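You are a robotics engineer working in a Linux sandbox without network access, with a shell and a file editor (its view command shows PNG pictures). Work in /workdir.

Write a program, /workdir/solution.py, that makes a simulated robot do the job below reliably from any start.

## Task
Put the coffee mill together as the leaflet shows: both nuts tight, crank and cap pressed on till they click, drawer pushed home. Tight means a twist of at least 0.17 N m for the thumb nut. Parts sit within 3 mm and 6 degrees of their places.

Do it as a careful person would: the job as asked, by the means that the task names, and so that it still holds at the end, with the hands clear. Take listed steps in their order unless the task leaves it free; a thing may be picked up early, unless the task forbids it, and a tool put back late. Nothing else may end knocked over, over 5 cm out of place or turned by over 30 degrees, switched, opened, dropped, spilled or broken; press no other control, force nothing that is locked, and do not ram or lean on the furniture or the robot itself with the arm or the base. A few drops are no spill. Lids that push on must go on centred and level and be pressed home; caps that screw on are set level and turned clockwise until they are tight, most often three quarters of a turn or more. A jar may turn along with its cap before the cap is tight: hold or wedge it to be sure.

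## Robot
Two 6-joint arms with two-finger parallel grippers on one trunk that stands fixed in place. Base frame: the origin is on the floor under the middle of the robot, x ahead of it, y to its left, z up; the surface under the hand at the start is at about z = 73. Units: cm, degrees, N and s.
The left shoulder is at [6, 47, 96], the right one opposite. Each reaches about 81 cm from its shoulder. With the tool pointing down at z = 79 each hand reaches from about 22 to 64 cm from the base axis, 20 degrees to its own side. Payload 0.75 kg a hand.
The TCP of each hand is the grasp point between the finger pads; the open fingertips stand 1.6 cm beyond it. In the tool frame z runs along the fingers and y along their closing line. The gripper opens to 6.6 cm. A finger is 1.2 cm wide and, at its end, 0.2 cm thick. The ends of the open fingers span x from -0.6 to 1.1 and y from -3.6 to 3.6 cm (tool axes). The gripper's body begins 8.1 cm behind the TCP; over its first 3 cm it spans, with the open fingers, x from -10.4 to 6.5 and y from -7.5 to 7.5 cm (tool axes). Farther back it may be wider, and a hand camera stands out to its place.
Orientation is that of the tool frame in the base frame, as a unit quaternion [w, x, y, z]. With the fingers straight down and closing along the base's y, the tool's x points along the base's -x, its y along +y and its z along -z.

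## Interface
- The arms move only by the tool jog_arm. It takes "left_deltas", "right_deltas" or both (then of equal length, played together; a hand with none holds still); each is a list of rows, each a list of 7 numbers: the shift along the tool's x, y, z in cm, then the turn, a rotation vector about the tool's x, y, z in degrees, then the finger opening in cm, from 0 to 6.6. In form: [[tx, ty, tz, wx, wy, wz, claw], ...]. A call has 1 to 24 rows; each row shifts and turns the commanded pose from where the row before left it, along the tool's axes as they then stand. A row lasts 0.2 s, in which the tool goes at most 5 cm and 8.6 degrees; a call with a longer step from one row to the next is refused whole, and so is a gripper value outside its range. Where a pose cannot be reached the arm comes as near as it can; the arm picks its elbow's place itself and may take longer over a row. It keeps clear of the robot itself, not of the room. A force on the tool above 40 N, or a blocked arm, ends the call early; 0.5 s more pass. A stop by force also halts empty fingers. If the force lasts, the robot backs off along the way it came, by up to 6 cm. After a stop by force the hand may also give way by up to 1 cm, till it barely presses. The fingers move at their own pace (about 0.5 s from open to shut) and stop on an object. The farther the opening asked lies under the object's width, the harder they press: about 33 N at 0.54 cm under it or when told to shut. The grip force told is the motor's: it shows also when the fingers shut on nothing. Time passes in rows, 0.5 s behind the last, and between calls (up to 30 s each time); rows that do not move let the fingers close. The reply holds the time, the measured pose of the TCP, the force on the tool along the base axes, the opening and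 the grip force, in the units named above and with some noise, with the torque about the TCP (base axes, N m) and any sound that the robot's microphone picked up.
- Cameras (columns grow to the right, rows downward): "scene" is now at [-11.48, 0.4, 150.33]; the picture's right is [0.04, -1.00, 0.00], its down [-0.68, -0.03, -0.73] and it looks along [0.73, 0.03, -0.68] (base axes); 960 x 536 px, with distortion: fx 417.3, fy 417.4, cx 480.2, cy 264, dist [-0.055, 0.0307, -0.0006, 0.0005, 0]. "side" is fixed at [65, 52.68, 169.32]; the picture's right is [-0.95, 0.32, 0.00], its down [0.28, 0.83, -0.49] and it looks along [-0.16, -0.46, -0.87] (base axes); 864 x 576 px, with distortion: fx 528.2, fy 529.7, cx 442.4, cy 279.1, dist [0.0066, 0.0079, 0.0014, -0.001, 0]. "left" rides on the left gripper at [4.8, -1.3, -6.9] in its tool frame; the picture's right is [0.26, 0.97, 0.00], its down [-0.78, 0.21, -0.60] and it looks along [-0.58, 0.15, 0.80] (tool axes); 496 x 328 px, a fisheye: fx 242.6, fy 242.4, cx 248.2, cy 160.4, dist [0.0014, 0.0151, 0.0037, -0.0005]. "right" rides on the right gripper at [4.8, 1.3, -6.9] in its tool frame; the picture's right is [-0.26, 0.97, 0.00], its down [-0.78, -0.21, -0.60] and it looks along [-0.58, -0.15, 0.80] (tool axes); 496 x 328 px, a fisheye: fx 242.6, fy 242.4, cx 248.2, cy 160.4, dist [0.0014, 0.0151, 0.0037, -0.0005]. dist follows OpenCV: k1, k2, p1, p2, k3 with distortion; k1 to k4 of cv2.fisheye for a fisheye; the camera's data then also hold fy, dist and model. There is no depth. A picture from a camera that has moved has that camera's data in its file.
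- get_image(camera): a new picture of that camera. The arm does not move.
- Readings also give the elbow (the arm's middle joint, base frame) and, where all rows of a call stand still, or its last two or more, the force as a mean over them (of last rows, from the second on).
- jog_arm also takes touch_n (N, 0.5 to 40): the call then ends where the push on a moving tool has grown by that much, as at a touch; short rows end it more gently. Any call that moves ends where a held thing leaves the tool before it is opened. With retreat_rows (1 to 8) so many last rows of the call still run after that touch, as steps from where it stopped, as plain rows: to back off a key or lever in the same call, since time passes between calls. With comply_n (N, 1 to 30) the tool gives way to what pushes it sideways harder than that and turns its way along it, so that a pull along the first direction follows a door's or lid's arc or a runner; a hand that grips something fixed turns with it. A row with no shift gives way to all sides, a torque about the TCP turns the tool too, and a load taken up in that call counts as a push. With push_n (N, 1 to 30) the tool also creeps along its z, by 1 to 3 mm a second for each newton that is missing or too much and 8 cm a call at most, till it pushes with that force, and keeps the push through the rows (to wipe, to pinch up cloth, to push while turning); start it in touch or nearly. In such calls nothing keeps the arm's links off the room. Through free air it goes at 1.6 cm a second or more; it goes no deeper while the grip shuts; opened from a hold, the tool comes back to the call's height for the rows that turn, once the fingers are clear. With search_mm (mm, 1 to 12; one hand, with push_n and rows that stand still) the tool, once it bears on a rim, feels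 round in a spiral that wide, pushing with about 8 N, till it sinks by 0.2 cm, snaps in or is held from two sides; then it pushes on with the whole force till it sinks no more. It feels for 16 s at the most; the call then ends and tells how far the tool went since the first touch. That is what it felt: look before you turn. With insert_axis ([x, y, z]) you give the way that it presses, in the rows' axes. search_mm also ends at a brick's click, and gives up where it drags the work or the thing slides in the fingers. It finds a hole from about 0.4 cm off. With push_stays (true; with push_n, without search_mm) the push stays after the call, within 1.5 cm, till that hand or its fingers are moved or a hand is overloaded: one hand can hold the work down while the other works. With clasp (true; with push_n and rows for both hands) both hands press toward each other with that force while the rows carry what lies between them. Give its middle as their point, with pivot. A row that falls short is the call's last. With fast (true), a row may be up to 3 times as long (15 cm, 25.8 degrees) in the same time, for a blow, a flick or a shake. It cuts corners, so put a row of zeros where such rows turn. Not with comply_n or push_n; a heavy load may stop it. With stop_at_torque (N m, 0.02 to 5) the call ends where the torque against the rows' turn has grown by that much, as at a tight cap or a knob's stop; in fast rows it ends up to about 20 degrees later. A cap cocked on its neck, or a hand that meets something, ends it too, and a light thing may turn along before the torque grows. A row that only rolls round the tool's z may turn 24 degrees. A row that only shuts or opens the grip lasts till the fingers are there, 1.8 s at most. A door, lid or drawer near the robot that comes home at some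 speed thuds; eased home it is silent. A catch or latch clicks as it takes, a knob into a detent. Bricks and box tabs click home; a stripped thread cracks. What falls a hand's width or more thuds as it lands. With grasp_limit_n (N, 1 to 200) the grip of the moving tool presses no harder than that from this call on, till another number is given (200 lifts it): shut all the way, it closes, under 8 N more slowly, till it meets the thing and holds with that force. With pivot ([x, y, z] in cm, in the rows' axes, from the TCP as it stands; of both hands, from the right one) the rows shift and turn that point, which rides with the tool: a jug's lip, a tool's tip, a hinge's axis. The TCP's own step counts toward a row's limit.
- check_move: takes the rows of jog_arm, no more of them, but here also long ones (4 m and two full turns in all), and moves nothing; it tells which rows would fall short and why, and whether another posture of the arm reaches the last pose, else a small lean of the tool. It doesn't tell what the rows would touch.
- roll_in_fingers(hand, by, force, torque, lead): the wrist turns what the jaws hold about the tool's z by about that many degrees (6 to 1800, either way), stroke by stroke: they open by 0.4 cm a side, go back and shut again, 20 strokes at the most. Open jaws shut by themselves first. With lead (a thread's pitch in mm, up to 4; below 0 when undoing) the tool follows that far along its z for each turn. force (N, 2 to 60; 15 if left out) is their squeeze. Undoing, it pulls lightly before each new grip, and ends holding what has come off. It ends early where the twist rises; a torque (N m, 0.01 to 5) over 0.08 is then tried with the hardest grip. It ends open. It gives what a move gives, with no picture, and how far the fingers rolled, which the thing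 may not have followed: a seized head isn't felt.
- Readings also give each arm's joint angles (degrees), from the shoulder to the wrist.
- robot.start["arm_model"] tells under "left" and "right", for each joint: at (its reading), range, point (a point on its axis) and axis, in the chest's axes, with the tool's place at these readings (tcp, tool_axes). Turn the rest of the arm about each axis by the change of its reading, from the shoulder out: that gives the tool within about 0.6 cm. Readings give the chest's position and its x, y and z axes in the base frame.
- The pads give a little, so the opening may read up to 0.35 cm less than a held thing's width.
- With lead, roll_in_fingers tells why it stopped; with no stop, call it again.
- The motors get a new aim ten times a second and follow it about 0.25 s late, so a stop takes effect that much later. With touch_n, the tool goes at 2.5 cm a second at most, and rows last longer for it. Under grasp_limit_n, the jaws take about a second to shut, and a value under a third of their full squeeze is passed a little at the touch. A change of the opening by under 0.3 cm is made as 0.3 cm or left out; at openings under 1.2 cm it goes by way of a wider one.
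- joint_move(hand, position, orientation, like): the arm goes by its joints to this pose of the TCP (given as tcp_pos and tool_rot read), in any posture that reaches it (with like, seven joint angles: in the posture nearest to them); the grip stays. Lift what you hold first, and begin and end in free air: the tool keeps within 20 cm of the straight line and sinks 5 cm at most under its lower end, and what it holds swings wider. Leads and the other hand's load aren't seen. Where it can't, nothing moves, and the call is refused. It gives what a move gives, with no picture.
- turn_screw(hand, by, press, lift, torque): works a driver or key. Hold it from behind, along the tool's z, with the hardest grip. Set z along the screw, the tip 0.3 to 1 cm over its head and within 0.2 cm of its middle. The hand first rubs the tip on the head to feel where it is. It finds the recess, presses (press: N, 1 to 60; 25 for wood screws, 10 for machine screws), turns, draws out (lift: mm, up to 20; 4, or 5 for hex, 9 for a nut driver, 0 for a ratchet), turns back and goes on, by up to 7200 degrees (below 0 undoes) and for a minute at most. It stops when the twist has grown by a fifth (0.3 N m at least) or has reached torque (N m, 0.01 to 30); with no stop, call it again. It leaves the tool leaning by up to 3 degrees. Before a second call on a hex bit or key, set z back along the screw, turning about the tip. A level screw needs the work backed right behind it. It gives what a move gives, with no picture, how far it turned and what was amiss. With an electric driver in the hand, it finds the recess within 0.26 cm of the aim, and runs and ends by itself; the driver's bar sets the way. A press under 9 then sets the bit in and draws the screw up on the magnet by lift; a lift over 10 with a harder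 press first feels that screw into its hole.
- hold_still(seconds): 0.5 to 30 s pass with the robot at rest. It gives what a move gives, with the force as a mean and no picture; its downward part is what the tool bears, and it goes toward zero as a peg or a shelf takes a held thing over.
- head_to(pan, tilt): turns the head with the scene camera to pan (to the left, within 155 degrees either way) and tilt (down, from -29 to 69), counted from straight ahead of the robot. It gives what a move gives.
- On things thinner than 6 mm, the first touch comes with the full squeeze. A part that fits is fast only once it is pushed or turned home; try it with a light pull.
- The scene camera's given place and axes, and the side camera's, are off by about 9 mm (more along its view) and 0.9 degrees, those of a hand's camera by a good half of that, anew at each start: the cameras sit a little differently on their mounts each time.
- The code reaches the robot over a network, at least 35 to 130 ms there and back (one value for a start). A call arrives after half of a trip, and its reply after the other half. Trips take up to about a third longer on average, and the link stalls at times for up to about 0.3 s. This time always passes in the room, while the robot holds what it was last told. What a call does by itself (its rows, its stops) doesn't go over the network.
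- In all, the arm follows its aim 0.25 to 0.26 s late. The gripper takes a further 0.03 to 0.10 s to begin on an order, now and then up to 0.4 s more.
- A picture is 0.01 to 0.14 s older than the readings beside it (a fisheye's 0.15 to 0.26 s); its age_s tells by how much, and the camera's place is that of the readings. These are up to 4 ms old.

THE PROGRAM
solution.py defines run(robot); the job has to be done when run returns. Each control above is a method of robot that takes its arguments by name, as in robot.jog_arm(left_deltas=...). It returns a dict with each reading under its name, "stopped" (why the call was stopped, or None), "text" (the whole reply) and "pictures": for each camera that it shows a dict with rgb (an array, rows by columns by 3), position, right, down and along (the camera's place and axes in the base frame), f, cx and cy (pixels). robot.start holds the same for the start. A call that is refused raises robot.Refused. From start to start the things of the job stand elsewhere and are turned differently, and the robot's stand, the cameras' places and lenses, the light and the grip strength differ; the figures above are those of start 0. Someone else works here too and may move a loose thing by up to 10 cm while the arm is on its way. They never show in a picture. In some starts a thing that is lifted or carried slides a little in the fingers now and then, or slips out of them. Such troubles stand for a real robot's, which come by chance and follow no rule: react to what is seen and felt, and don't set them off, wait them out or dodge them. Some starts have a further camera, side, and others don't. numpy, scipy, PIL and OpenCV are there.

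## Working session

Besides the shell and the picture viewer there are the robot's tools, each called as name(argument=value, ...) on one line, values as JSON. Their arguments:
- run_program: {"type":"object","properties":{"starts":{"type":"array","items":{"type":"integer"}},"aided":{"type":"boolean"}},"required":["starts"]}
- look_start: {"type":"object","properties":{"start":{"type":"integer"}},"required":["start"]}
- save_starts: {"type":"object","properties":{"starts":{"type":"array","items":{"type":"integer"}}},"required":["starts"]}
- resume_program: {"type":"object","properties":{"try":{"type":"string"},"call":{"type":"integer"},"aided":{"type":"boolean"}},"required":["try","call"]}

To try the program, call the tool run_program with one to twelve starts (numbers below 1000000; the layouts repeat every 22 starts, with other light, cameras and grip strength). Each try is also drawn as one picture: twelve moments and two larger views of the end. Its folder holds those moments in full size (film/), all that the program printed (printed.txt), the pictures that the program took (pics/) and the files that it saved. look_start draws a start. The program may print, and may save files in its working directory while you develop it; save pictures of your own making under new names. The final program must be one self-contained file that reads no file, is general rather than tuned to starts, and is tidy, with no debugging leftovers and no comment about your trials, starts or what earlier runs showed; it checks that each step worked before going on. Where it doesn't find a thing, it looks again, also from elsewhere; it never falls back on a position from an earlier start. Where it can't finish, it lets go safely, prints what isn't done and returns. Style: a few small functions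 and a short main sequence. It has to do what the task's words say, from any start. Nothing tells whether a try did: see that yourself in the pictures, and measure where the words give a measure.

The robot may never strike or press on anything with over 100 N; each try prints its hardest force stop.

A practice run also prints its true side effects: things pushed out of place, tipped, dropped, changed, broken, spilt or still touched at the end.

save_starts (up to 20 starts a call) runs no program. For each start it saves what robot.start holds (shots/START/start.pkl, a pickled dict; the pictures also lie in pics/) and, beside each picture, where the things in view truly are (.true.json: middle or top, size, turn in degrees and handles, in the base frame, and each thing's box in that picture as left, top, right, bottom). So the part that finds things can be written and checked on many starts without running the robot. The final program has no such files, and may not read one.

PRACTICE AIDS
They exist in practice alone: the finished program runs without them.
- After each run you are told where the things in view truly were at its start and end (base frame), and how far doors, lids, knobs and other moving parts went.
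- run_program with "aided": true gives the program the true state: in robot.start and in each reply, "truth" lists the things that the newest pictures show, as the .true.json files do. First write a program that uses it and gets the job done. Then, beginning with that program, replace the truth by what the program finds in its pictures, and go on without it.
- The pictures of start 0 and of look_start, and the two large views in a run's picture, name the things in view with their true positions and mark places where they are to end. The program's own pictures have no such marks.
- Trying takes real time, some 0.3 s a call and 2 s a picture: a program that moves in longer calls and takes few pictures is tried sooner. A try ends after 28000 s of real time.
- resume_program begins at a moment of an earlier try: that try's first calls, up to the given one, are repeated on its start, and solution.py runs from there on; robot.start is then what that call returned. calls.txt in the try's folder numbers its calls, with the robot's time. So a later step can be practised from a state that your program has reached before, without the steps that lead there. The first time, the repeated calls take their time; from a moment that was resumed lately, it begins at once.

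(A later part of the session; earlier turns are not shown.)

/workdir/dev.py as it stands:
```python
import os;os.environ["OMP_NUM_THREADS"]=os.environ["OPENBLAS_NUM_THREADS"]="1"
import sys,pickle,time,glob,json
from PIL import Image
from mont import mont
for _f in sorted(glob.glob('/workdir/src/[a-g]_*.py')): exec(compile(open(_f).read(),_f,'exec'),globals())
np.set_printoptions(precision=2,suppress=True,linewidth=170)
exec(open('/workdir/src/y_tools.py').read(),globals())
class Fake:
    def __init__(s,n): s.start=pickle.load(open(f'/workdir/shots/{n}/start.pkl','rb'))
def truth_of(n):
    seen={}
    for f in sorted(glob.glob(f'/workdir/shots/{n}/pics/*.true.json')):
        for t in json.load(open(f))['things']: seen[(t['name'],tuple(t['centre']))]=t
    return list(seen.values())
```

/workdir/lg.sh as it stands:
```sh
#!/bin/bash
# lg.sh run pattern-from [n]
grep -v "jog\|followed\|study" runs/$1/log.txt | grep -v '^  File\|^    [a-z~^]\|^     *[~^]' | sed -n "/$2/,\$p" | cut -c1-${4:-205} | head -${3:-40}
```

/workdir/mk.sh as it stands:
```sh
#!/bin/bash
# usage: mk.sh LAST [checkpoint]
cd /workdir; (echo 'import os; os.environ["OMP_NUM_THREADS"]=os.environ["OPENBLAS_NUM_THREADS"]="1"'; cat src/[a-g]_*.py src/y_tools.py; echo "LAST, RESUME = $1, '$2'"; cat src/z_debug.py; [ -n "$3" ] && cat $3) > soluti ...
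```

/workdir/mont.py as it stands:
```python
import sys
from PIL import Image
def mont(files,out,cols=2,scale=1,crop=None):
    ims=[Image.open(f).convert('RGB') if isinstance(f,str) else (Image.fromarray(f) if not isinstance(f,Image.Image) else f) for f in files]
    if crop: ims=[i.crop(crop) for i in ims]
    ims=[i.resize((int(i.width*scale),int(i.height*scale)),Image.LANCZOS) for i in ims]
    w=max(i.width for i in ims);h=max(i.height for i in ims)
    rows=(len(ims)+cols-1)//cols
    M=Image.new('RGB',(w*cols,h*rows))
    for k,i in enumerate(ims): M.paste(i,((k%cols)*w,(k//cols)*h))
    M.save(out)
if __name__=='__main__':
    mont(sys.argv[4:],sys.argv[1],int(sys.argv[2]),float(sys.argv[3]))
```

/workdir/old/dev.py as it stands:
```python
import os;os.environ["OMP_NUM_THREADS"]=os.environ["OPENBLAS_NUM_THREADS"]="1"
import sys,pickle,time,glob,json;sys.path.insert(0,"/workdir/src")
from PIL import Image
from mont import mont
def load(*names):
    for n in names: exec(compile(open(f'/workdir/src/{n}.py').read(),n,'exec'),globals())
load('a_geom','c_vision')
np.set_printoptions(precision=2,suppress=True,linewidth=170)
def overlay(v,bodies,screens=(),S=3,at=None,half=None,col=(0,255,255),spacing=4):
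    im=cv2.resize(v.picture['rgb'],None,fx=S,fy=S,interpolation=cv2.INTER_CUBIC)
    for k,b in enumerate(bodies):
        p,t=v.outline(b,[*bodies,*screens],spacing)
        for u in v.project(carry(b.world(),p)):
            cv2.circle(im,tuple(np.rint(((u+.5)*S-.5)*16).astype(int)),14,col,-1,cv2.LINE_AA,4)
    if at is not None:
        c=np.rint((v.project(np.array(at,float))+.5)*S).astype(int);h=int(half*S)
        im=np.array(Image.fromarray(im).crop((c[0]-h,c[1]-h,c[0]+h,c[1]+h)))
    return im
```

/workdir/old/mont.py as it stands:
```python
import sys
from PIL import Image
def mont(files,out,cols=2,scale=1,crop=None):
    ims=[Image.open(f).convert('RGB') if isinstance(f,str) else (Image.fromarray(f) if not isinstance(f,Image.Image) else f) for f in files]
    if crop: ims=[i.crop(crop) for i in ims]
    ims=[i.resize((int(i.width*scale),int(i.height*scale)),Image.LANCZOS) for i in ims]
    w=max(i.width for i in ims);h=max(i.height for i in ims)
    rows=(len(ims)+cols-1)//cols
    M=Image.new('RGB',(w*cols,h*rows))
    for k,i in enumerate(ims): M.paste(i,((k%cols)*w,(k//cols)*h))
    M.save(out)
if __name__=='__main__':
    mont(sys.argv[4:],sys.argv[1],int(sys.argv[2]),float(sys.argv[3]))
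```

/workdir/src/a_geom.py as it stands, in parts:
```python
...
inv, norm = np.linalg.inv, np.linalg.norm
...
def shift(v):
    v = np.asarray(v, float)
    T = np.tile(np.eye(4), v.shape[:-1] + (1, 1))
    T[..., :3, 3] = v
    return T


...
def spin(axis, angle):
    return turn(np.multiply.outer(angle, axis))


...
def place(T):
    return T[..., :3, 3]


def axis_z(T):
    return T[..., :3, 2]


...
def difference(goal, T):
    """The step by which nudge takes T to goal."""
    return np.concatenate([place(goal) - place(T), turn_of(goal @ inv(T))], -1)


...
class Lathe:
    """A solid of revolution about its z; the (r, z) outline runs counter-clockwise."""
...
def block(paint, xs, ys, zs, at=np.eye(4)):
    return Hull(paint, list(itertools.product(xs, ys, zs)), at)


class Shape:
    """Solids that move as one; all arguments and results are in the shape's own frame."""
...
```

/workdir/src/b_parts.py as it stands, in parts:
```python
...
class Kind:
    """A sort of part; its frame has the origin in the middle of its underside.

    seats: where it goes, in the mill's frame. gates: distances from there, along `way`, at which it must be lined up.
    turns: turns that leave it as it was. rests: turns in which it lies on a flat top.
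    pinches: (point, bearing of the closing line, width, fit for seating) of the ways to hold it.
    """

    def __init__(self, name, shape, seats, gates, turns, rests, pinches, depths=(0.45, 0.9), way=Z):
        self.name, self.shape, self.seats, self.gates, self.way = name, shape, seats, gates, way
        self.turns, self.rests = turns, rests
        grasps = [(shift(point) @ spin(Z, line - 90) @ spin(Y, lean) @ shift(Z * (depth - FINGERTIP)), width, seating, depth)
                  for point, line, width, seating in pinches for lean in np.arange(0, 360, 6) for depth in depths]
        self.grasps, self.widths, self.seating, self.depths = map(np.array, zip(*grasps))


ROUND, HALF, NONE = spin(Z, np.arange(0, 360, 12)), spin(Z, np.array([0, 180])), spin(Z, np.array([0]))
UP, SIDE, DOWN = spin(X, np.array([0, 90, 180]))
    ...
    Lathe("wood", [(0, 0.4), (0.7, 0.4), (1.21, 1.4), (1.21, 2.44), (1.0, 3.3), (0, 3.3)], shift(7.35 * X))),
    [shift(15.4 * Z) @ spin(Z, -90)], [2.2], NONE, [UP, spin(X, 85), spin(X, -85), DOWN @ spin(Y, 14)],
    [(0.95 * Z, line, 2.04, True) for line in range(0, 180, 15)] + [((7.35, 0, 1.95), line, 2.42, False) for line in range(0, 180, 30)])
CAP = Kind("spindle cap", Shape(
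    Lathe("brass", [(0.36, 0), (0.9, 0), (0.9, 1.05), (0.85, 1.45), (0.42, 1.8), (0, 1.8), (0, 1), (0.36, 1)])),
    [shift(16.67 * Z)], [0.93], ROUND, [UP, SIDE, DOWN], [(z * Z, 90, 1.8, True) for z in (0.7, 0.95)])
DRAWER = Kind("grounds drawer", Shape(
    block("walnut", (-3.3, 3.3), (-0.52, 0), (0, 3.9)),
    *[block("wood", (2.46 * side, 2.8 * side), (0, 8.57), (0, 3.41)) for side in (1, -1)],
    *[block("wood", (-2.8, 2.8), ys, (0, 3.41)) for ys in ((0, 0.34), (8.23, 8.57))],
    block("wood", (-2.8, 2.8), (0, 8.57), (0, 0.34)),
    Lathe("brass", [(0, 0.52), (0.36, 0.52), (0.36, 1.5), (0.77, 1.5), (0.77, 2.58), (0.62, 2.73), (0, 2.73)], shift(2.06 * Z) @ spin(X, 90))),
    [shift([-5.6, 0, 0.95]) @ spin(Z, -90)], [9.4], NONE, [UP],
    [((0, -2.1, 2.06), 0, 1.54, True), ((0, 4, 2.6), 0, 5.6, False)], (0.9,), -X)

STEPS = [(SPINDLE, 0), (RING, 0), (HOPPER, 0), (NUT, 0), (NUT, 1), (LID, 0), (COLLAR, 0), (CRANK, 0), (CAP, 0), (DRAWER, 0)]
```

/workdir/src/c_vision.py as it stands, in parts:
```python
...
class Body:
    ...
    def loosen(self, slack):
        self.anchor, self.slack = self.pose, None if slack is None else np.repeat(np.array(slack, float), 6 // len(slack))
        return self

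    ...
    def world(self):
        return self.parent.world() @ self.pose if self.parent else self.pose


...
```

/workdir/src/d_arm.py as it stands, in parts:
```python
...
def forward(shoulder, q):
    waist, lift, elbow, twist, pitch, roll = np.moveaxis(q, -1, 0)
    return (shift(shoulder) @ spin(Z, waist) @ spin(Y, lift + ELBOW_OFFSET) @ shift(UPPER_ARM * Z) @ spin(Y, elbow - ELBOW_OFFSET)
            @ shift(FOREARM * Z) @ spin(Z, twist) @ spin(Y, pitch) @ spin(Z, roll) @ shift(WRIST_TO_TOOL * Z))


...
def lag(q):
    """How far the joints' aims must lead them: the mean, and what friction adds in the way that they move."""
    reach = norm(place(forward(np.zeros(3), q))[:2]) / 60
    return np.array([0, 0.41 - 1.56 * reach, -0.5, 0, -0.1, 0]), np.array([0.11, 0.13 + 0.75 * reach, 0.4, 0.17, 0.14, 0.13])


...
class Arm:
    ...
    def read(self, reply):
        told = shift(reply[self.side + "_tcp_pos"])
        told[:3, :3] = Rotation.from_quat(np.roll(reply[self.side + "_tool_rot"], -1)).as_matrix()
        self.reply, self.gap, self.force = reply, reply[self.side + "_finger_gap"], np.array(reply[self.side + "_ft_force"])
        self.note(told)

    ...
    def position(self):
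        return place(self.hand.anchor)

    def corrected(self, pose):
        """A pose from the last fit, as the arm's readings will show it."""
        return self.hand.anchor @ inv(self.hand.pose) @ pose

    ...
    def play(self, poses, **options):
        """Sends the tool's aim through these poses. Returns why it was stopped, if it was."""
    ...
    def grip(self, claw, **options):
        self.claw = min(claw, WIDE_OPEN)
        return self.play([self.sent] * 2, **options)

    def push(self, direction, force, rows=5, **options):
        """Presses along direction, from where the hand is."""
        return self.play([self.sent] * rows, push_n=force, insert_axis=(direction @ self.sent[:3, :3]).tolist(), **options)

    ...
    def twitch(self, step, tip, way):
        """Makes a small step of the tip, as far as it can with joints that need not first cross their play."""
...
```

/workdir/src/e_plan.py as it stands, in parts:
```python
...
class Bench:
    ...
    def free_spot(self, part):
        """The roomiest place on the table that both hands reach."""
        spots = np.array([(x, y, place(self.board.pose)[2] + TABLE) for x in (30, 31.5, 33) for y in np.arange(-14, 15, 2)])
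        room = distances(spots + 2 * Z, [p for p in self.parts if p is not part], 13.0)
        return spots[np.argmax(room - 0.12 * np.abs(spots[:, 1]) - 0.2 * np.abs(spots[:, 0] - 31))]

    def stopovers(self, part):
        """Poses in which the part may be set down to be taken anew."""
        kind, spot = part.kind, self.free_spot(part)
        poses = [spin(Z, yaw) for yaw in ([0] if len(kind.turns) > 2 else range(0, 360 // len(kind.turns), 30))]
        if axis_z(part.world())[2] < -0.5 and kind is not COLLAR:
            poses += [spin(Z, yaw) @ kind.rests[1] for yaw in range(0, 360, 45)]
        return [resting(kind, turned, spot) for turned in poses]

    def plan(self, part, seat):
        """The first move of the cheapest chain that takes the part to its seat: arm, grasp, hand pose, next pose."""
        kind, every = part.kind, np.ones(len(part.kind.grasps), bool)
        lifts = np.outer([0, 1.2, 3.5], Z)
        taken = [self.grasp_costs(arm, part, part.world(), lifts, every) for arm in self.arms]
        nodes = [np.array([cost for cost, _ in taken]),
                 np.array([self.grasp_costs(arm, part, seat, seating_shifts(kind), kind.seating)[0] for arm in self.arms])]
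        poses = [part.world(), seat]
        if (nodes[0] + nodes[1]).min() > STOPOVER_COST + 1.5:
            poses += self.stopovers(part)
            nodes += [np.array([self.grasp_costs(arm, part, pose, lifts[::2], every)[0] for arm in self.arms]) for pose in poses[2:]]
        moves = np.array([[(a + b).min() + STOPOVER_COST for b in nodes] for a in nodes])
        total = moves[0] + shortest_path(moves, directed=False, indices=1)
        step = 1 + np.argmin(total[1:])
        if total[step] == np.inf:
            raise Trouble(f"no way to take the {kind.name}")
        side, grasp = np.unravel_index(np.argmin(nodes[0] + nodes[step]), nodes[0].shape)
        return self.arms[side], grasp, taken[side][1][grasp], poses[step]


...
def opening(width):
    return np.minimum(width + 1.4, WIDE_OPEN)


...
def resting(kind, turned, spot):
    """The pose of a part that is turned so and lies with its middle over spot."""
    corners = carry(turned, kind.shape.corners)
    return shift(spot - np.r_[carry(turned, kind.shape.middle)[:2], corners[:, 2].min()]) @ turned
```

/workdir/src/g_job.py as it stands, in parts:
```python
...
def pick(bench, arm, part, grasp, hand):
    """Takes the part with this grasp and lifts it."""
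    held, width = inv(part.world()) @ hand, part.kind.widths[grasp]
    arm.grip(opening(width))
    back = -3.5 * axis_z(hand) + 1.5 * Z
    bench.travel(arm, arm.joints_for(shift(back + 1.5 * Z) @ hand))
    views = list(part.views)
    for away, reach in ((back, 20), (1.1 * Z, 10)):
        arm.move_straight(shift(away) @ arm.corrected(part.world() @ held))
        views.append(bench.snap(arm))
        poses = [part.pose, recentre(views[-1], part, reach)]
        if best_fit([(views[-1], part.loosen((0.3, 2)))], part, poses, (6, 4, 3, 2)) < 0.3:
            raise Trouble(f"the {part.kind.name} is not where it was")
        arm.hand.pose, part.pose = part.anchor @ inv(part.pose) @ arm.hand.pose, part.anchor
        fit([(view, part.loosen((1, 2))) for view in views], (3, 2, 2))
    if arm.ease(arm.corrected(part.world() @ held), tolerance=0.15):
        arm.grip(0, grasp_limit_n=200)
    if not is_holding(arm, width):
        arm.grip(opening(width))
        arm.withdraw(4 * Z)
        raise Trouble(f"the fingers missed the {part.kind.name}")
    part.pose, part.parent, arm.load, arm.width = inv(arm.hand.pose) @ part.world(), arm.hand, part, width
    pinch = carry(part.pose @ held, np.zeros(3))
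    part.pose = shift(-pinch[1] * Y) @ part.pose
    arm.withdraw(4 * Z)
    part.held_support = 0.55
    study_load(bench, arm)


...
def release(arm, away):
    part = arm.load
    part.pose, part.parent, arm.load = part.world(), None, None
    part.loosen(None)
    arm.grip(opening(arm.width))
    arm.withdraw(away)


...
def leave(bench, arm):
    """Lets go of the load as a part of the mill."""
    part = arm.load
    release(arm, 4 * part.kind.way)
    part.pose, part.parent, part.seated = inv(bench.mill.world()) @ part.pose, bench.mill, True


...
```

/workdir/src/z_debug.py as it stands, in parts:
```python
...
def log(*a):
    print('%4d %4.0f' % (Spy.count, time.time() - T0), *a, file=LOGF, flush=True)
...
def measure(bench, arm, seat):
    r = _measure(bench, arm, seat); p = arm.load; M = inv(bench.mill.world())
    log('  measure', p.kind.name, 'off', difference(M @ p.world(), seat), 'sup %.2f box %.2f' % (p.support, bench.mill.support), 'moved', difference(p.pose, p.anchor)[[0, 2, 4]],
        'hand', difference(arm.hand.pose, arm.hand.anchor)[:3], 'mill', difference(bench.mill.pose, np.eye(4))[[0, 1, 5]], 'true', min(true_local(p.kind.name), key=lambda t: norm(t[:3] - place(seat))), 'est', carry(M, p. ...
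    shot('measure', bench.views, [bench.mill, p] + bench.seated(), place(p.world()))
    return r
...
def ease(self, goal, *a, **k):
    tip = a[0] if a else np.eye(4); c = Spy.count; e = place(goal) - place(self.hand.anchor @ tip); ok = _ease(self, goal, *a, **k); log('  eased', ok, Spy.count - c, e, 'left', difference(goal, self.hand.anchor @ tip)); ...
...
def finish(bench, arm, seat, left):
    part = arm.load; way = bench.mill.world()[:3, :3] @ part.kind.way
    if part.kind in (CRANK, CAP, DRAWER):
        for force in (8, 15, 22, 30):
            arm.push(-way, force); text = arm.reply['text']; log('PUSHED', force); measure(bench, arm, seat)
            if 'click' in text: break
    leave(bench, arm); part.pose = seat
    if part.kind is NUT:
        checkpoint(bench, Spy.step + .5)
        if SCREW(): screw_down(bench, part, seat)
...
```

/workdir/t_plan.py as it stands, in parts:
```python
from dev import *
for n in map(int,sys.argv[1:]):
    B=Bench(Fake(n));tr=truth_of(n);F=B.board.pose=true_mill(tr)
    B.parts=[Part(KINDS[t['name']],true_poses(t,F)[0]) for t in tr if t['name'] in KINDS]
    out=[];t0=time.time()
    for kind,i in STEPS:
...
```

View /workdir/v/a.png

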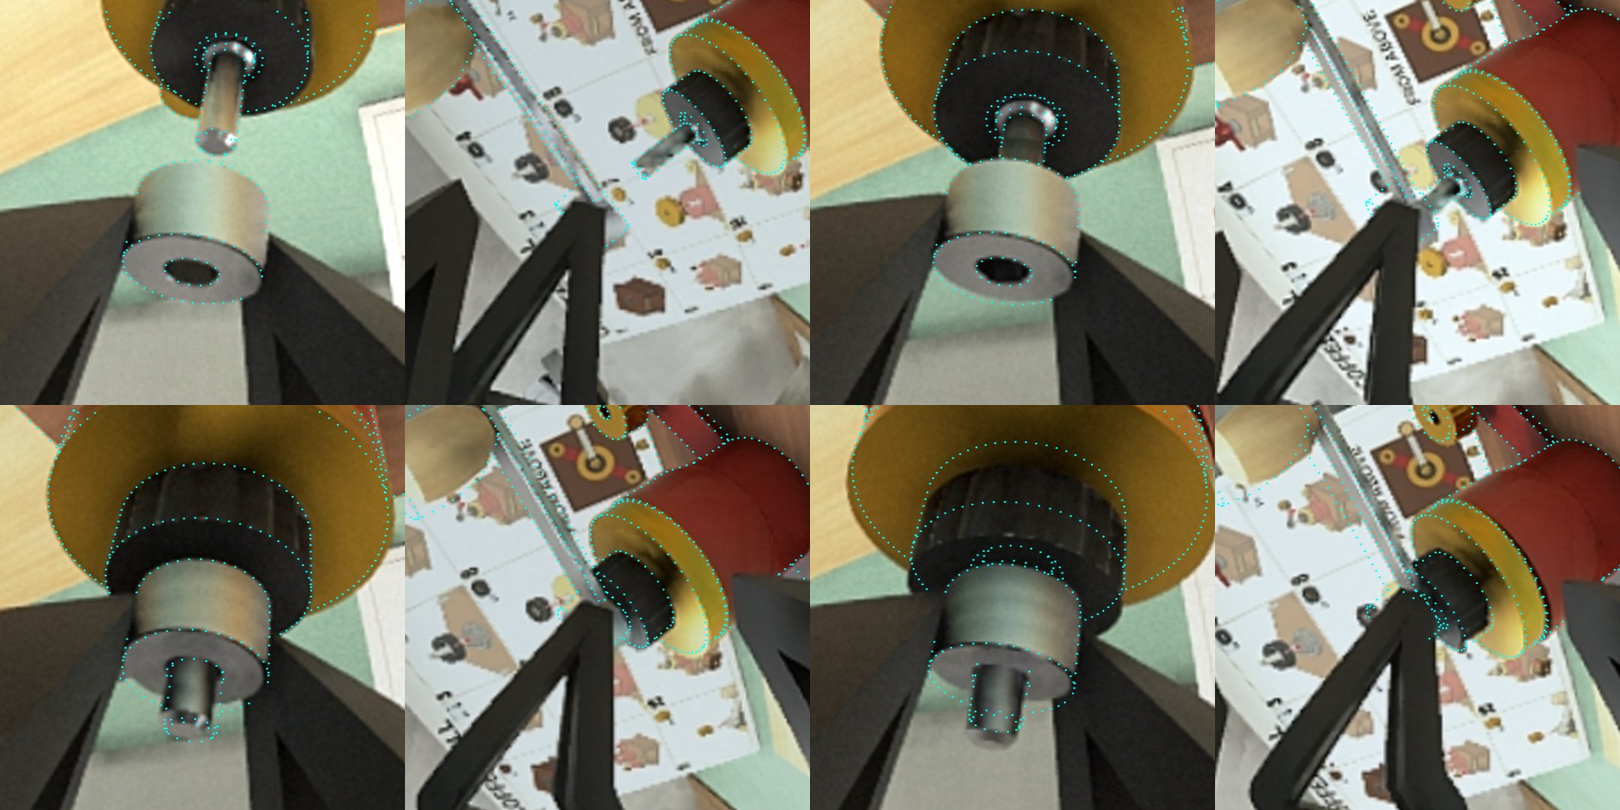

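```bash
cd /workdir; python3 - <<'E'
p='src/d_arm.py';s=open(p).read()
s=s.replace('''    def push(self, direction''','''    def relax(self):
        """Takes back any push, so that the arm just bears itself where it is."""
        self.play([forward(self.shoulder, self.q + lag(self.q)[0])] * 2)

    def push(self, direction''')
s+='''
    def press(self, tip, way, limit):
        """Presses the tip against `way`, harder step by step, and keeps it from straying. Returns whether it clicked."""
        goal = self.hand.anchor @ tip
        for _ in range(24):
            error = difference(goal, self.hand.anchor @ tip)
            stopped = self.twitch(np.r_[error[:3] - (error[:3] @ way + 0.3) * way, error[3:]], tip, way)
            clicked = "snap" in self.reply["text"] or "click" in self.reply["text"]
            if clicked or stopped or self.force @ way > limit:
                break
        self.relax()
        return clicked
'''
open(p,'w').write(s)
p='src/b_parts.py';s=open(p).read()
s=s.replace("[shift(15.4 * Z) @ spin(Z, -90)], [2.2]","[shift(15.27 * Z) @ spin(Z, -90)], [2.33]")
s=s.replace("[(0.95 * Z, line, 2.04, True) for line in range(0, 180, 15)]","[(0.95 * Z, line, 2.04, True) for line in range(60, 121, 15)]")
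s=s.replace("[shift(16.67 * Z)], [0.93]","[shift(16.54 * Z)], [1.06]")
open(p,'w').write(s)
p='src/g_job.py';s=open(p).read()
s=s.replace('''    if arm.ease(arm.corrected(part.world() @ held), tolerance=0.15):
        arm.grip(0, grasp_limit_n=200)
''','''    hand = arm.corrected(part.world() @ held)
    if not arm.ease(hand, tolerance=0.15, give=0.5):
        arm.relax()
    if norm(place(hand) - arm.position()) < 0.5:
        arm.grip(0)
''')
s=s.replace('''    part.loosen(None)
    arm.grip(opening(arm.width))
''','''    part.loosen(None)
    arm.relax()
    arm.grip(opening(arm.width))
''')
open(p,'w').write(s)
p='src/z_debug.py';s=open(p).read()
a=s.index("        for force in (8, 15");b=s.index("    leave(bench, arm); part.pose = seat")
s=s[:a]+"        log('PRESSED', arm.press(part.pose, way, 36 if part.kind is not DRAWER else 18)); measure(bench, arm, seat)\n"+s[b:]
open(p,'w').write(s)
E
./mk.sh 10 /workdir/runs/023_start2/ck_6.pkl; python3 t_plan.py 2 6 8 9
```

```text
1426 solution.py
2 3s spin:L66v(0.7,0.7) ring:L48v(0.7,0.8) hopp:R42v(0.7,0.8) nut:R48v(0.7,0.8) nut:R60v(0.7,0.8) lid:R48v(0.8,0.8) coll:R54v(0.9,0.9) cran:L42v(1.3,0.9) cap:R48v(0.9,0.9) draw:R33^(1.7,1.1)
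6 3s spin:L60^(0.6,0.7) ring:L54v(0.7,0.7) hopp:R48v(0.7,0.8) nut:R48v(0.7,0.8) nut:R48v(0.8,0.8) lid:R60v(0.7,0.7) coll:R27^(0.9,0.9) cran:L42v(0.9,0.9) cap:R48v(0.9,0.9) draw:L0v(0.7,0.7)L18^(0.7,0.8)
8 4s spin:L54^(0.6,0.7) ring:L30^(0.7,0.7) hopp:R42v(0.7,0.8) nut:R8v(0.7,0.8) nut:R48v(0.9,1.0)R25^(0.8,0.9) lid:R48v(1.1,0.8) coll:R48v(0.9,0.9) cran:L35v(0.8,0.8) cap:R48v(0.9,0.9) draw:R18^(0.7,1.0)
9 4s spin:L60^(0.7,0.8) ring:L48v(0.7,0.9) hopp:R36v(0.7,0.7) nut:R42^(0.7,0.7) nut:R48v(0.7,0.7) lid:R42^(0.7,0.7) coll:R42^(0.8,0.9) cran:L26^(0.9,1.7)R30^(0.9,1.2) cap:R48v(0.9,0.9) draw:L6v(0.7,0.7)R18^(0.7,0.7)
```

resume_program(try="023_start2", call=453, aided=true)

```text
start 2: the program ran to its end; ended at 1001 s after 302 calls; force stops 0; side effects: none; picture: runs/028_start2/film.png
truly, at the start (base frame, cm): burr spindle middle [66.4, 23.8, 79.5], turned 142.0 degrees; burr ring middle [52.8, 24.7, 75.3], turned 73.0 degrees; bean hopper middle [54.5, -14.5, 77.2], turned 0.0 degrees; hopper lid middle [67.0, -23.7, 75.4], turned 80.0 degrees; setting collar middle [42.4, -12.7, 75.1], turned -35.0 degrees; grounds drawer middle [39.8, 4.0, 76.1], turned -26.0 degrees; thumb nut middle [53.2, -27.4, 75.3], turned -16.0 degrees; thumb nut middle [62.3, -29.7, 75.3], turned -167.0 degrees; mill crank middle [55.3, 38.6, 74.6], turned -14.0 degrees; spindle cap middle [49.6, -9.0, 75.4], turned -130.0 degrees; mill box middle [55.5, 0.5, 79.1], turned -90.0 degrees; coffee mill board middle [54.5, 0.5, 73.7], turned -90.0 degrees
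truly, at the end (base frame, cm): burr spindle middle [56.4, 0.1, 87.1], turned 125.0 degrees; bean hopper middle [56.4, 0.2, 84.8], turned -45.0 degrees; hopper lid middle [56.4, 0.1, 87.7], turned 98.0 degrees; setting collar middle [56.4, 0.0, 89.2], turned 2.0 degrees; grounds drawer middle [44.3, -1.2, 76.4], turned -90.0 degrees; thumb nut middle [52.0, 4.7, 83.9], turned -69.0 degrees; thumb nut middle [60.8, -4.1, 83.9], turned -169.0 degrees; mill crank middle [56.6, -3.8, 91.4], turned -86.0 degrees; spindle cap middle [56.4, -0.1, 92.1], turned -70.0 degrees; coffee mill board middle [54.5, 0.5, 73.7], turned -90.0 degrees; mill box middle [56.4, 0.3, 79.1], turned -90.0 degrees
```

```bash
cd /workdir; ./lg.sh 028_start2 "CHECKPOINT 7 " 80 220 | sed 's/moved .* mill/mill/';  grep '!!' runs/028_start2/log.txt | cut -c1-400 | head
```

```text
 531   54 CHECKPOINT 7 call 531
 538   59   locate mill crank sup 0.67 [51.3  39.81 73.49] tilt 1.7@-91 yaw -13.3 err [ 0.17 -0.23 -0.03] true tilt 0 [array([-0.01,  0.16, -0.01,  0.18, -0.01,  0.01]), array([ 0.01, -0.16,  0.01, -0.17,  0.01, -0.04])]
 538   60 > pick left mill crank tilt 37 az 19 v depth 0.45
 555   66   eased True 11 [ 0.09  0.16 -0.96] left [-0.13  0.06 -0.08  0.16  0.51 -0.42]
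 558   69 > insert 
 561   76 > pass_gate 2.33
 566   81   measure mill crank off [-0.35  0.12  3.17 -1.84 -0.2   0.01] sup 0.52 box 0.57 mill [ 0.07 -0.28 -0.4 ] true [-0.3, -3.5, 20.2, 1] est [-0.35 -3.59 20.21]
 574   85   eased True 8 [ 0.33 -0.12 -0.49] left [ 0.02 -0.02 -0.   -0.02 -0.07  0.24]
 576   86   measure mill crank off [-0.08  0.09  2.69 -0.01  0.41 -0.37] sup 0.52 box 0.56 mill [ 0.14 -0.39 -0.51] true [0.0, -3.7, 19.5, 2] est [-0.09 -3.68 19.61]
 582   90   eased True 6 [ 0.07 -0.09 -0.86] left [ 0.05 -0.05  0.28 -0.25 -0.25 -0.01]
 584   92   measure mill crank off [ 0.03 -0.09  1.56  0.12  0.56  0.06] sup 0.55 box 0.55 mill [ 0.12 -0.33 -0.6 ] true [0.0, -3.9, 18.4, 2] est [ 0.05 -3.87 18.48]
 588   96   eased False 4 [-0.04  0.09 -1.86] left [-0.08  0.01 -0.61  0.52 -0.01 -0.09]
 590   98   measure mill crank off [ 0.18 -0.17  0.28 -0.83 -0.36 -0.24] sup 0.50 box 0.59 mill [ 0.09 -0.3  -0.5 ] true [0.1, -3.8, 17.2, 2] est [ 0.15 -3.92 17.25]
 608  117 PRESSED True
 610  118   measure mill crank off [ 0.22 -0.29  0.03 -2.36 -1.88  0.68] sup 0.46 box 0.59 mill [ 0.1  -0.29 -0.07] true [0.1, -4.0, 17.1, 2] est [ 0.21 -3.99 17.1 ]
 610  119 > release 
 613  122 CHECKPOINT 8 call 613
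 627  136   locate spindle cap sup 0.75 [49.64 -8.51 74.94] tilt 3.1@15 yaw -129.4 err [ 0.1   0.04 -0.09] true tilt 0 [array([ 0.04,  0.11,  0.09,  0.01, -0.06,  0.04]), array([-0.04, -0.11, -0.08, -0.05,  0.03,  0.01])
 627  136 > pick right spindle cap tilt 45 az 2 v depth 0.45
 639  143   eased True 4 [-0.09  0.04 -1.02] left [-0.03  0.02 -0.06  0.02 -0.23  0.16]
 642  145 > insert 
 646  153 > pass_gate 1.06
 651  159   measure spindle cap off [-0.01 -0.02  2.11  0.3   0.7  -1.21] sup 0.65 box 0.50 mill [ 0.08 -0.18  1.21] true [0.1, -0.2, 19.5, 3] est [ 0.01 -0.02 19.55]
 656  162   eased True 5 [ 0.01  0.02 -0.7 ] left [-0.07  0.12  0.12  0.19 -0.13  0.07]
 658  163   measure spindle cap off [ 0.01 -0.14  1.26 -0.26  0.28 -0.11] sup 0.67 box 0.50 mill [ 0.07 -0.16  1.36] true [0.1, -0.3, 18.7, 3] est [ 0.01 -0.14 18.7 ]
 663  167   eased True 5 [-0.01  0.15 -0.7 ] left [-0.05  0.06  0.17  0.18  0.12 -0.17]
 665  168   measure spindle cap off [ 0.13 -0.19  0.4   0.11 -0.33  0.43] sup 0.63 box 0.50 mill [-0.02 -0.14  1.21] true [0.1, -0.3, 17.8, 4] est [ 0.12 -0.19 17.84]
 668  172   eased False 3 [-0.13  0.19 -0.7 ] left [-0.1  -0.13 -0.54 -0.39  0.56 -0.12]
 670  174   measure spindle cap off [ 0.04  0.    0.2   1.28 -0.58  1.41] sup 0.72 box 0.56 mill [ 0.02 -0.05 -0.31] true [0.0, 0.0, 17.6, 4] est [ 0.03 -0.02 17.64]
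 673  178 PRESSED True
 675  179   measure spindle cap off [ 0.01 -0.    0.08 -1.66  2.4   0.83] sup 0.67 box 0.55 mill [ 0.06 -0.   -0.17] true [0.1, 0.1, 17.5, 1] est [ 0.05  0.03 17.52]
 675  179 > release 
 678  182 CHECKPOINT 9 call 678
 684  188   locate grounds drawer sup 0.60 [39.15  1.82 74.19] tilt 15.0@-179 yaw -25.3 err [ 0.16  0.11 -0.11] true tilt 15 [array([ 0.01,  0.02,  0.06,  0.07, -0.04, -0.11]), array([-0.01, -0.02, -0.06, -0.1 ,  0.09,  
 684  188 > pick left grounds drawer tilt 23 az 30 ^ depth 0.90
 694  193   eased True 4 [ 0.05  0.09 -0.94] left [ 0.01  0.04 -0.07 -0.17  0.01 -0.1 ]
 697  196 > insert 
 700  200 > pass_gate 9.4
 707  207   measure grounds drawer off [-10.78   0.11  -0.15  -1.28   1.22   0.55] sup 0.51 box 0.67 mill [ 0.09 -0.41 -0.84] true [-13.6, 0.0, 2.8, 2] est [-13.42   0.1
 712  208   eased True 5 [ 1.03 -0.21  0.17] left [ 0.03 -0.01  0.01 -0.08 -0.02  0.2 ]
 714  210   measure grounds drawer off [-9.78 -0.22 -0.04 -0.28 -0.2   0.14] sup 0.57 box 0.67 mill [ 0.05 -0.56 -1.19] true [-12.7, -0.4, 2.9, 1] est [-12.46  -0.21   2.87
 728  223   eased False 14 [0.88 0.08 0.05] left [ 0.15  0.08  0.06 -0.01  0.07 -0.03]
 730  224   measure grounds drawer off [-9.17 -0.32 -0.17  0.29  1.55  0.05] sup 0.53 box 0.67 mill [ 0.04 -0.63 -1.34] true [-12.1, -0.5, 2.7, 2] est [-11.8   -0.33   2
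 733  236   measure grounds drawer off [-8.91 -0.5  -0.6   0.33 -0.31  1.48] sup 0.51 box 0.64 mill [ 0.5  -0.75 -1.36] true [-12.1, -0.7, 2.4, 2] est [-11.6   -0.44   2.31
 736  239   eased False 3 [9.21 0.41 0.61] left [ 9.06  0.44 -0.32  0.56  0.04 -0.53]
 738  242   measure grounds drawer off [-7.39 -0.51 -0.22 -2.39 -9.01 -0.98] sup 0.31 box 0.66 mill [ 0.61 -0.85 -1.67] true [-12.0, -1.0, 2.7, 7] est [-10.41  -0.47   3
 750  255 PRESSED False
 752  256   measure grounds drawer off [-6.76 -1.14  0.55 -3.33 -9.87  1.4 ] sup 0.29 box 0.61 mill [ 0.58 -0.89 -2.19] true [-11.7, -1.4, 3.2, 12] est [-9.82 -0.95  3.91]
 752  256 > release 
 755  260 CHECKPOINT 10 call 755
 607  116    jog l 1 claw 0.0  pos [55.55, -0.02, 91.52] F [1.7, -0.9, 23.4] M [-0.06, 0.23, -0.01] gap 1.86 33.1 !!['heard: snap']
 672  176    jog r 1 claw 0.0  pos [55.29, 0.62, 92.39] F [3.7, 2.0, 9.7] M [-0.16, 0.33, 0.09] gap 1.68 32.8 !!['heard: snap']
 731  233    jog l 3 claw 0.0 {'push_n': 6, 'insert_axis': [0.9610477969803876, -0.10111362672638591, 0.2572220177383442], 'search_mm': 4} pos [38.69, -0.59, 77.12] F [0.1, 1.2, -0.5] M [-0.19, -0.01, -0.03] gap 1.5 32.3 !!['the left tool went since the first touch: [0.76, -0.33, -0.45]', 'stopped in row 3 (left hand): it sank and bears again, or is held from two sides; the commanded pose is now t
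```

```bash
cd /workdir; python3 mont.py v/a.png 1 1 runs/028_start2/o_0714_measure.jpg runs/028_start2/o_0730_measure.jpg; ls runs/028_start2/pics | tail -22 | grep png;  grep -E '^ (71[2-9]|72[0-9]) ' runs/028_start2/log.txt| grep jog | cut -c1-130
```

```text
762_right.png
768_left.png
769_right.png
784_left.png
785_right.png
788_left.png
789_right.png
793_left.png
794_right.png
807_left.png
808_right.png
 712  208    jog l 1 claw 0.0  pos [37.27, -0.09, 77.69] F [-5.7, 11.0, 2.1] M [-0.13, 0.09, 0.03] gap 1.47 33.2 
 715  211    jog l 1 claw 0.0  pos [37.33, -0.18, 77.71] F [-7.6, 12.4, 0.8] M [-0.22, 0.01, -0.05] gap 1.47 33.6 
 716  211    jog l 1 claw 0.0  pos [37.6, -0.09, 77.66] F [-8.0, 12.7, 1.3] M [-0.14, -0.11, -0.11] gap 1.47 33.5 
 717  212    jog l 1 claw 0.0  pos [37.85, -0.16, 77.74] F [-8.0, 12.3, 1.9] M [-0.2, -0.08, -0.09] gap 1.47 32.8 
 718  212    jog l 1 claw 0.0  pos [37.86, -0.15, 77.67] F [-7.6, 12.3, 1.8] M [-0.11, -0.05, -0.05] gap 1.47 33.1 
 719  213    jog l 1 claw 0.0  pos [37.87, -0.19, 77.63] F [-8.2, 13.0, 2.3] M [-0.16, -0.1, 0.02] gap 1.47 32.8 
 720  215    jog l 1 claw 0.0  pos [37.95, -0.32, 77.83] F [-0.2, -2.3, 0.9] M [0.19, 0.24, 0.22] gap 1.47 32.9 
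 721  216    jog l 1 claw 0.0  pos [37.93, -0.28, 77.82] F [0.1, -1.9, 0.3] M [-0.13, 0.1, 0.13] gap 1.47 33.1 
 722  217    jog l 1 claw 0.0  pos [37.91, -0.21, 77.81] F [1.7, -6.8, 2.0] M [0.2, 0.16, 0.13] gap 1.47 33.2 
 723  218    jog l 1 claw 0.0  pos [37.91, -0.2, 77.78] F [2.1, -5.8, 1.5] M [0.19, 0.18, 0.19] gap 1.47 32.7 
 724  219    jog l 1 claw 0.0  pos [37.93, -0.2, 77.67] F [0.9, -4.6, 2.4] M [0.19, 0.16, 0.16] gap 1.47 33.3 
 725  220    jog l 1 claw 0.0  pos [37.92, -0.18, 77.66] F [-5.7, 6.5, 2.2] M [-0.27, 0.07, -0.05] gap 1.47 33.1 
 726  221    jog l 1 claw 0.0  pos [37.93, -0.2, 77.66] F [-2.1, 0.1, 1.9] M [0.18, 0.18, 0.03] gap 1.47 33.1 
 727  222    jog l 1 claw 0.0  pos [37.94, -0.22, 77.65] F [-1.8, 0.1, 1.1] M [-0.02, 0.04, 0.04] gap 1.47 33.0 
 728  223    jog l 1 claw 0.0  pos [37.94, -0.21, 77.64] F [-2.2, -1.9, 1.7] M [0.09, 0.09, 0.1] gap 1.47 32.9 
```

View /workdir/v/a.png

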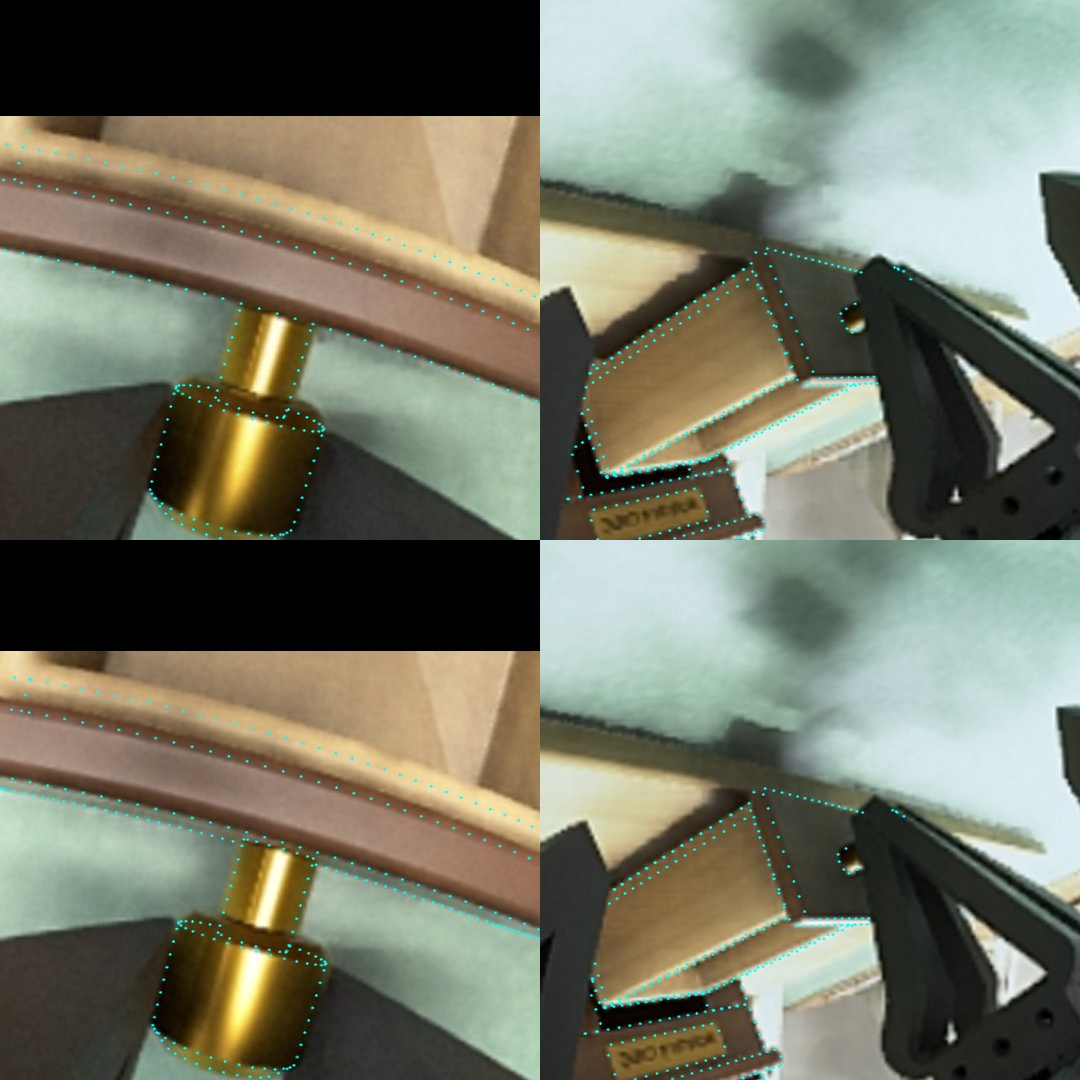

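```bash
cd /workdir; for r in 021_start0 021_start1 022_start2 022_start6 023_start2 023_start6 023_start9 023_start11 027_start2 028_start2; do echo $r gates $(grep -c "> pass_gate" runs/$r/log.txt) search $(grep -c "search_mm" runs/$r/log.txt); done; grep -B8 -A3 "search_mm" runs/02[123]_start[0126]/log.txt runs/023_start9/log.txt | grep "measure\|search" | sed 's/moved .* mill/mill/' | cut -c6-260 | head -20
```

```text
021_start0 gates 0 search 0
021_start1 gates 0 search 0
022_start2 gates 1 search 0
022_start6 gates 6 search 0
023_start2 gates 9 search 1
023_start6 gates 5 search 0
023_start9 gates 9 search 1
023_start11 gates 7 search 3
027_start2 gates 3 search 0
028_start2 gates 5 search 1
023_start2/log.txt- 308  243   measure thumb nut off [ 0.07  0.05  0.64 -0.3   0.27  0.21] sup 0.64 box 0.56 mill [ 0.05 -0.09  0.2 ] true [-4.3, 4.4, 9.9, 1] est [-4.36  4.5  10.04]
023_start2/log.txt: 309  246    jog r 3 claw 0.0 {'push_n': 6, 'insert_axis': [0.7652287181450746, 0.012571531394414083, 0.6436357397817848], 'search_mm': 4} pos [50.89, 5.18, 84.92] F [0.0, 0.4, 1.8] M [0.1, 0.12, 0.11] gap 2.34 32.9 !!['the right tool w
023_start2/log.txt- 311  247   measure thumb nut off [-0.09 -0.02  0.13 -0.03 -0.33  0.42] sup 0.58 box 0.56 mill [ 0.07 -0.12  0.12] true [-4.4, 4.4, 9.4, 0] est [-4.53  4.42  9.53]
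023_start9/log.txt- 365  278   measure thumb nut off [0.03 0.12 0.81 1.11 0.09 0.46] sup 0.55 box 0.44 mill [-0.04  0.08  0.16] true [4.6, -4.0, 10.1, 1] est [ 4.47 -4.34 10.2 ]
023_start9/log.txt: 366  285    jog r 3 claw 0.0 {'push_n': 6, 'insert_axis': [0.7298617021390428, 0.020508534328534875, 0.683287125424147], 'search_mm': 4} pos [59.66, -9.02, 84.99] F [2.7, 0.1, 0.6] M [-0.09, -0.12, -0.08] gap 2.32 30.4 !!['the right to
023_start9/log.txt- 368  287   measure thumb nut off [ 0.06  0.14 -0.   -9.78  4.61 -0.42] sup 0.67 box 0.46 mill [-0.03  0.03 -0.37] true [4.5, -4.3, 9.5, 6] est [ 4.57 -4.17  9.38]
```

```bash
cd /workdir; python3 - <<'E'
p='src/e_plan.py';s=open(p).read()
a=s.index("        kind, spot = part.kind, self.free_spot(part)");b=s.index("    def plan(self")
s=s[:a]+'''        kind, spot, yaws = part.kind, self.free_spot(part), np.arange(0, 360, 30)
        turns = list(spin(Z, yaws[:1] if len(kind.turns) > 2 else yaws))
        if axis_z(part.world())[2] < 0.5:
            turns += [spin(Z, yaw) @ rest for rest in kind.rests if abs(rest[2, 2]) < 0.5 for yaw in yaws]
        return [resting(kind, turned, spot) for turned in turns]

'''+s[b:]
open(p,'w').write(s)
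p='src/b_parts.py';s=open(p).read()
a=s.index('DRAWER = Kind(');b=s.index("STEPS =")
s=s[:a]+'''DRAWER = Kind("grounds drawer", Shape(
    block("walnut", (-3.3, 3.3), (-9.09, -8.57), (0, 3.9)),
    *[block("wood", (2.46 * side, 2.8 * side), (-8.57, 0), (0, 3.41)) for side in (1, -1)],
    *[block("wood", (-2.8, 2.8), ys, (0, 3.41)) for ys in ((-8.57, -8.23), (-0.34, 0))],
    block("wood", (-2.8, 2.8), (-8.57, 0), (0, 0.34)),
    Lathe("brass", [(0, 0), (0.36, 0), (0.36, 0.98), (0.77, 0.98), (0.77, 2.06), (0.62, 2.21), (0, 2.21)], shift([0, -9.09, 2.06]) @ spin(X, 90))),
    [shift([2.97, 0, 0.95]) @ spin(Z, -90)], [8.57], NONE, [UP],
    [((0, -10.67, 2.06), 0, 1.54, True), ((0, -4.57, 2.6), 0, 5.6, False)], (0.9,), -X)

'''+s[b:]
s=s.replace("its frame has the origin in the middle of its underside.","its frame has the origin under the middle of the end that goes in first.")
open(p,'w').write(s)
E
(python3 t_plan.py 0 1 3 4 5 7 10 11 12 > v/p1.txt &  python3 t_plan.py 13 14 15 16 17 18 19 20 21 > v/p2.txt; wait); cat v/p1.txt v/p2.txt | sed 's/([0-9.]*,[0-9.]*)/&/g' | cut -c1-330
```

```text
0 6s spin:L66v(0.9,0.7) ring:R30v(0.7,0.8) hopp:R60v(0.7,0.7) nut:R48v(0.7,0.8) nut:R48v(0.7,0.8) lid:R42v(0.7,0.8) coll:R42v(0.9,0.9) cran:L30v(1.1,1.0)R37^(0.8,0.7)L36v(1.1,1.1) cap:R19v(2.2,0.9) draw:L24^(0.7,0.8)
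1 4s spin:L66v(0.7,0.8) ring:L54v(0.7,0.9) hopp:R36v(0.7,0.7) nut:R42^(0.7,0.7) nut:R48v(0.7,0.7) lid:R41v(0.8,0.7) coll:R20^(0.8,0.9) cran:L40^(1.4,0.8)R30^(0.8,1.2) cap:R42^(0.8,0.9) draw:L22v(1.6,1.5)R18^(0.8,0.7)
3 5s spin:L60v(0.8,1.4) ring:R48v(1.4,0.7) hopp:R48^(0.7,0.7) nut:R42^(0.7,0.7) nut:R48v(0.7,0.7) lid:R36v(0.7,0.7) coll:R42v(1.1,0.9) cran:L5v(0.8,0.7)L37^(0.7,1.3)R42^(1.8,0.9) cap:R42^(0.8,0.9) draw:R18^(0.7,0.7)
4 5s spin:L60^(0.6,0.7) ring:L42v(0.9,0.8) hopp:R42v(0.7,0.8) nut:R48v(0.7,0.8) nut:R42^(0.7,0.8) lid:R48v(0.8,0.8) coll:R54v(0.9,0.9) cran:L43^(1.2,0.8)R36^(1.5,2.0) cap:R48v(0.9,0.9) draw:L18^(0.7,0.8)
5 5s spin:L60^(0.6,0.7) ring:L21^(0.7,0.7) hopp:R36^(0.7,0.7) nut:R48v(0.7,0.8) nut:R48v(0.7,0.8) lid:R54v(0.7,0.7) coll:R42v(0.9,0.9) cran:L43^(1.0,0.7)R36^(1.5,2.0) cap:R48v(1.3,0.9) draw:L24^(0.7,0.8)
7 7s spin:L54^(0.6,0.8) ring:L48v(0.7,0.9) hopp:R36v(0.7,0.7) nut:R48v(0.9,0.7) nut:R42^(1.1,0.8)R19^(0.9,0.9) lid:R29v(0.8,0.7) coll:R42^(0.8,0.9) cran:L11v(0.9,0.8)R43^(1.3,1.0)R42^(1.3,1.1) cap:R48v(0.9,0.9) draw:L20^(1.0,0.7)R24^(0.7,0.7)
10 4s spin:L60^(0.6,0.7) ring:L48v(0.7,0.8) hopp:R52^(0.7,0.7) nut:R48v(0.7,0.8) nut:R35v(2.1,0.9) lid:R54v(0.7,0.7) coll:R25^(0.9,0.9) cran:L37^(1.4,1.1)L42v(2.5,1.1) cap:R42v(0.9,0.9) draw:R26v(0.7,0.7)L24^(0.7,0.8)
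11 4s spin:L66v(0.7,0.8) ring:L54v(0.7,0.9) hopp:R36v(0.7,0.7) nut:R42^(0.7,0.7) nut:R48v(0.7,0.7) lid:R42^(0.7,0.7) coll:R48v(0.9,0.9) cran:L37^(0.9,0.9)R30^(0.9,1.2) cap:R48v(0.9,0.9) draw:R18^(0.7,0.7)
12 4s spin:L54^(0.6,0.7) ring:L42v(0.8,0.8) hopp:R48v(0.7,0.8) nut:R48v(0.7,0.8) nut:R60v(0.8,0.8) lid:R48v(1.1,0.8) coll:R42v(0.9,0.9) cran:L25^(2.3,1.7)R36^(1.5,2.0) cap:R48v(0.9,0.9) draw:L39^(1.5,1.0)
13 5s spin:L60^(0.6,0.8) ring:L48v(0.7,0.9) hopp:R60v(0.7,0.7) nut:R13v(0.7,0.7) nut:R48v(0.7,0.7) lid:R42^(0.7,0.7) coll:R7v(0.8,0.9) cran:L29v(1.0,1.0)R37^(0.8,0.7)L48v(1.0,1.1) cap:FAIL draw:R18^(0.9,0.7)
14 5s spin:L60^(0.6,0.7) ring:L54v(0.7,0.7) hopp:R48v(0.7,0.8) nut:R48v(0.7,0.8) nut:R60v(0.7,0.8) lid:R35^(0.7,0.7) coll:R48v(0.9,0.9) cran:L5v(0.7,0.7)R31^(0.7,0.7)L42v(0.9,0.9) cap:R48v(0.9,0.9) draw:L33^(0.7,0.8)
15 7s spin:L54^(0.6,0.8) ring:L54v(0.7,0.9) hopp:R42v(0.7,0.7) nut:FAIL nut:R54v(0.7,0.7) lid:R43v(0.9,0.7) coll:R48v(0.9,0.9) cran:L5v(0.8,0.7)L31^(0.7,0.8)R30^(0.9,1.2) cap:R42v(0.8,0.9) draw:L6^(1.6,0.7)R24^(0.7,0.7)
16 4s spin:L54^(0.6,0.7) ring:L54v(0.7,0.7) hopp:R42v(0.7,0.8) nut:L23v(1.3,0.9) nut:R48v(0.7,0.8) lid:R48v(0.7,0.8) coll:R48v(0.9,0.9) cran:L25^(0.9,1.5)R36^(1.5,2.0) cap:R48v(0.9,0.9) draw:L18^(0.7,0.8)
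17 5s spin:L60v(0.7,0.7) ring:L48v(0.7,0.8) hopp:R60v(0.7,0.7) nut:L54v(0.8,0.7) nut:R60v(1.0,0.8) lid:R42v(1.5,0.8) coll:R54v(0.9,0.9) cran:L25^(0.9,1.5)R36^(1.5,2.0) cap:R42v(0.9,0.9) draw:L18^(0.9,0.8)
18 5s spin:L48v(0.9,0.7) ring:L48v(0.7,0.8) hopp:R42v(0.7,0.8) nut:R48v(0.7,0.8) nut:R48v(0.7,0.8) lid:R48v(0.7,0.8) coll:R42v(0.9,0.9) cran:L5v(0.7,0.7)R31^(0.7,0.7)L42v(0.9,0.9) cap:R48v(0.9,0.9) draw:L24^(0.7,0.8)
19 6s spin:L60v(0.9,0.7) ring:L48v(0.7,0.8) hopp:R42v(0.7,0.8) nut:L54v(0.8,0.7) nut:FAIL lid:R54v(0.7,0.7) coll:R54v(0.9,0.9) cran:L12^(1.2,0.9)R31^(0.7,0.7)L42v(0.9,0.9) cap:R48v(1.4,0.9) draw:L18^(1.4,0.8)
20 4s spin:L60v(0.7,1.4) ring:L54v(1.2,1.6) hopp:R30v(0.7,0.7) nut:R48v(0.8,0.7) nut:R42^(0.7,0.7) lid:R36^(0.7,0.7) coll:R42^(0.8,0.9) cran:L49^(1.2,1.0)R30^(0.8,0.9) cap:R48v(1.1,0.8) draw:R24^(1.4,0.7)
21 4s spin:L60^(0.6,1.4) ring:R48v(0.7,0.7) hopp:R30v(0.7,0.7) nut:R42v(0.7,0.7) nut:R48v(0.7,0.7) lid:R32^(0.7,0.7) coll:R32v(1.1,0.8) cran:L37^(0.8,0.9)R30^(0.9,0.9) cap:R42^(0.8,0.9) draw:L6v(0.7,0.7)R18^(0.7,0.7)
```

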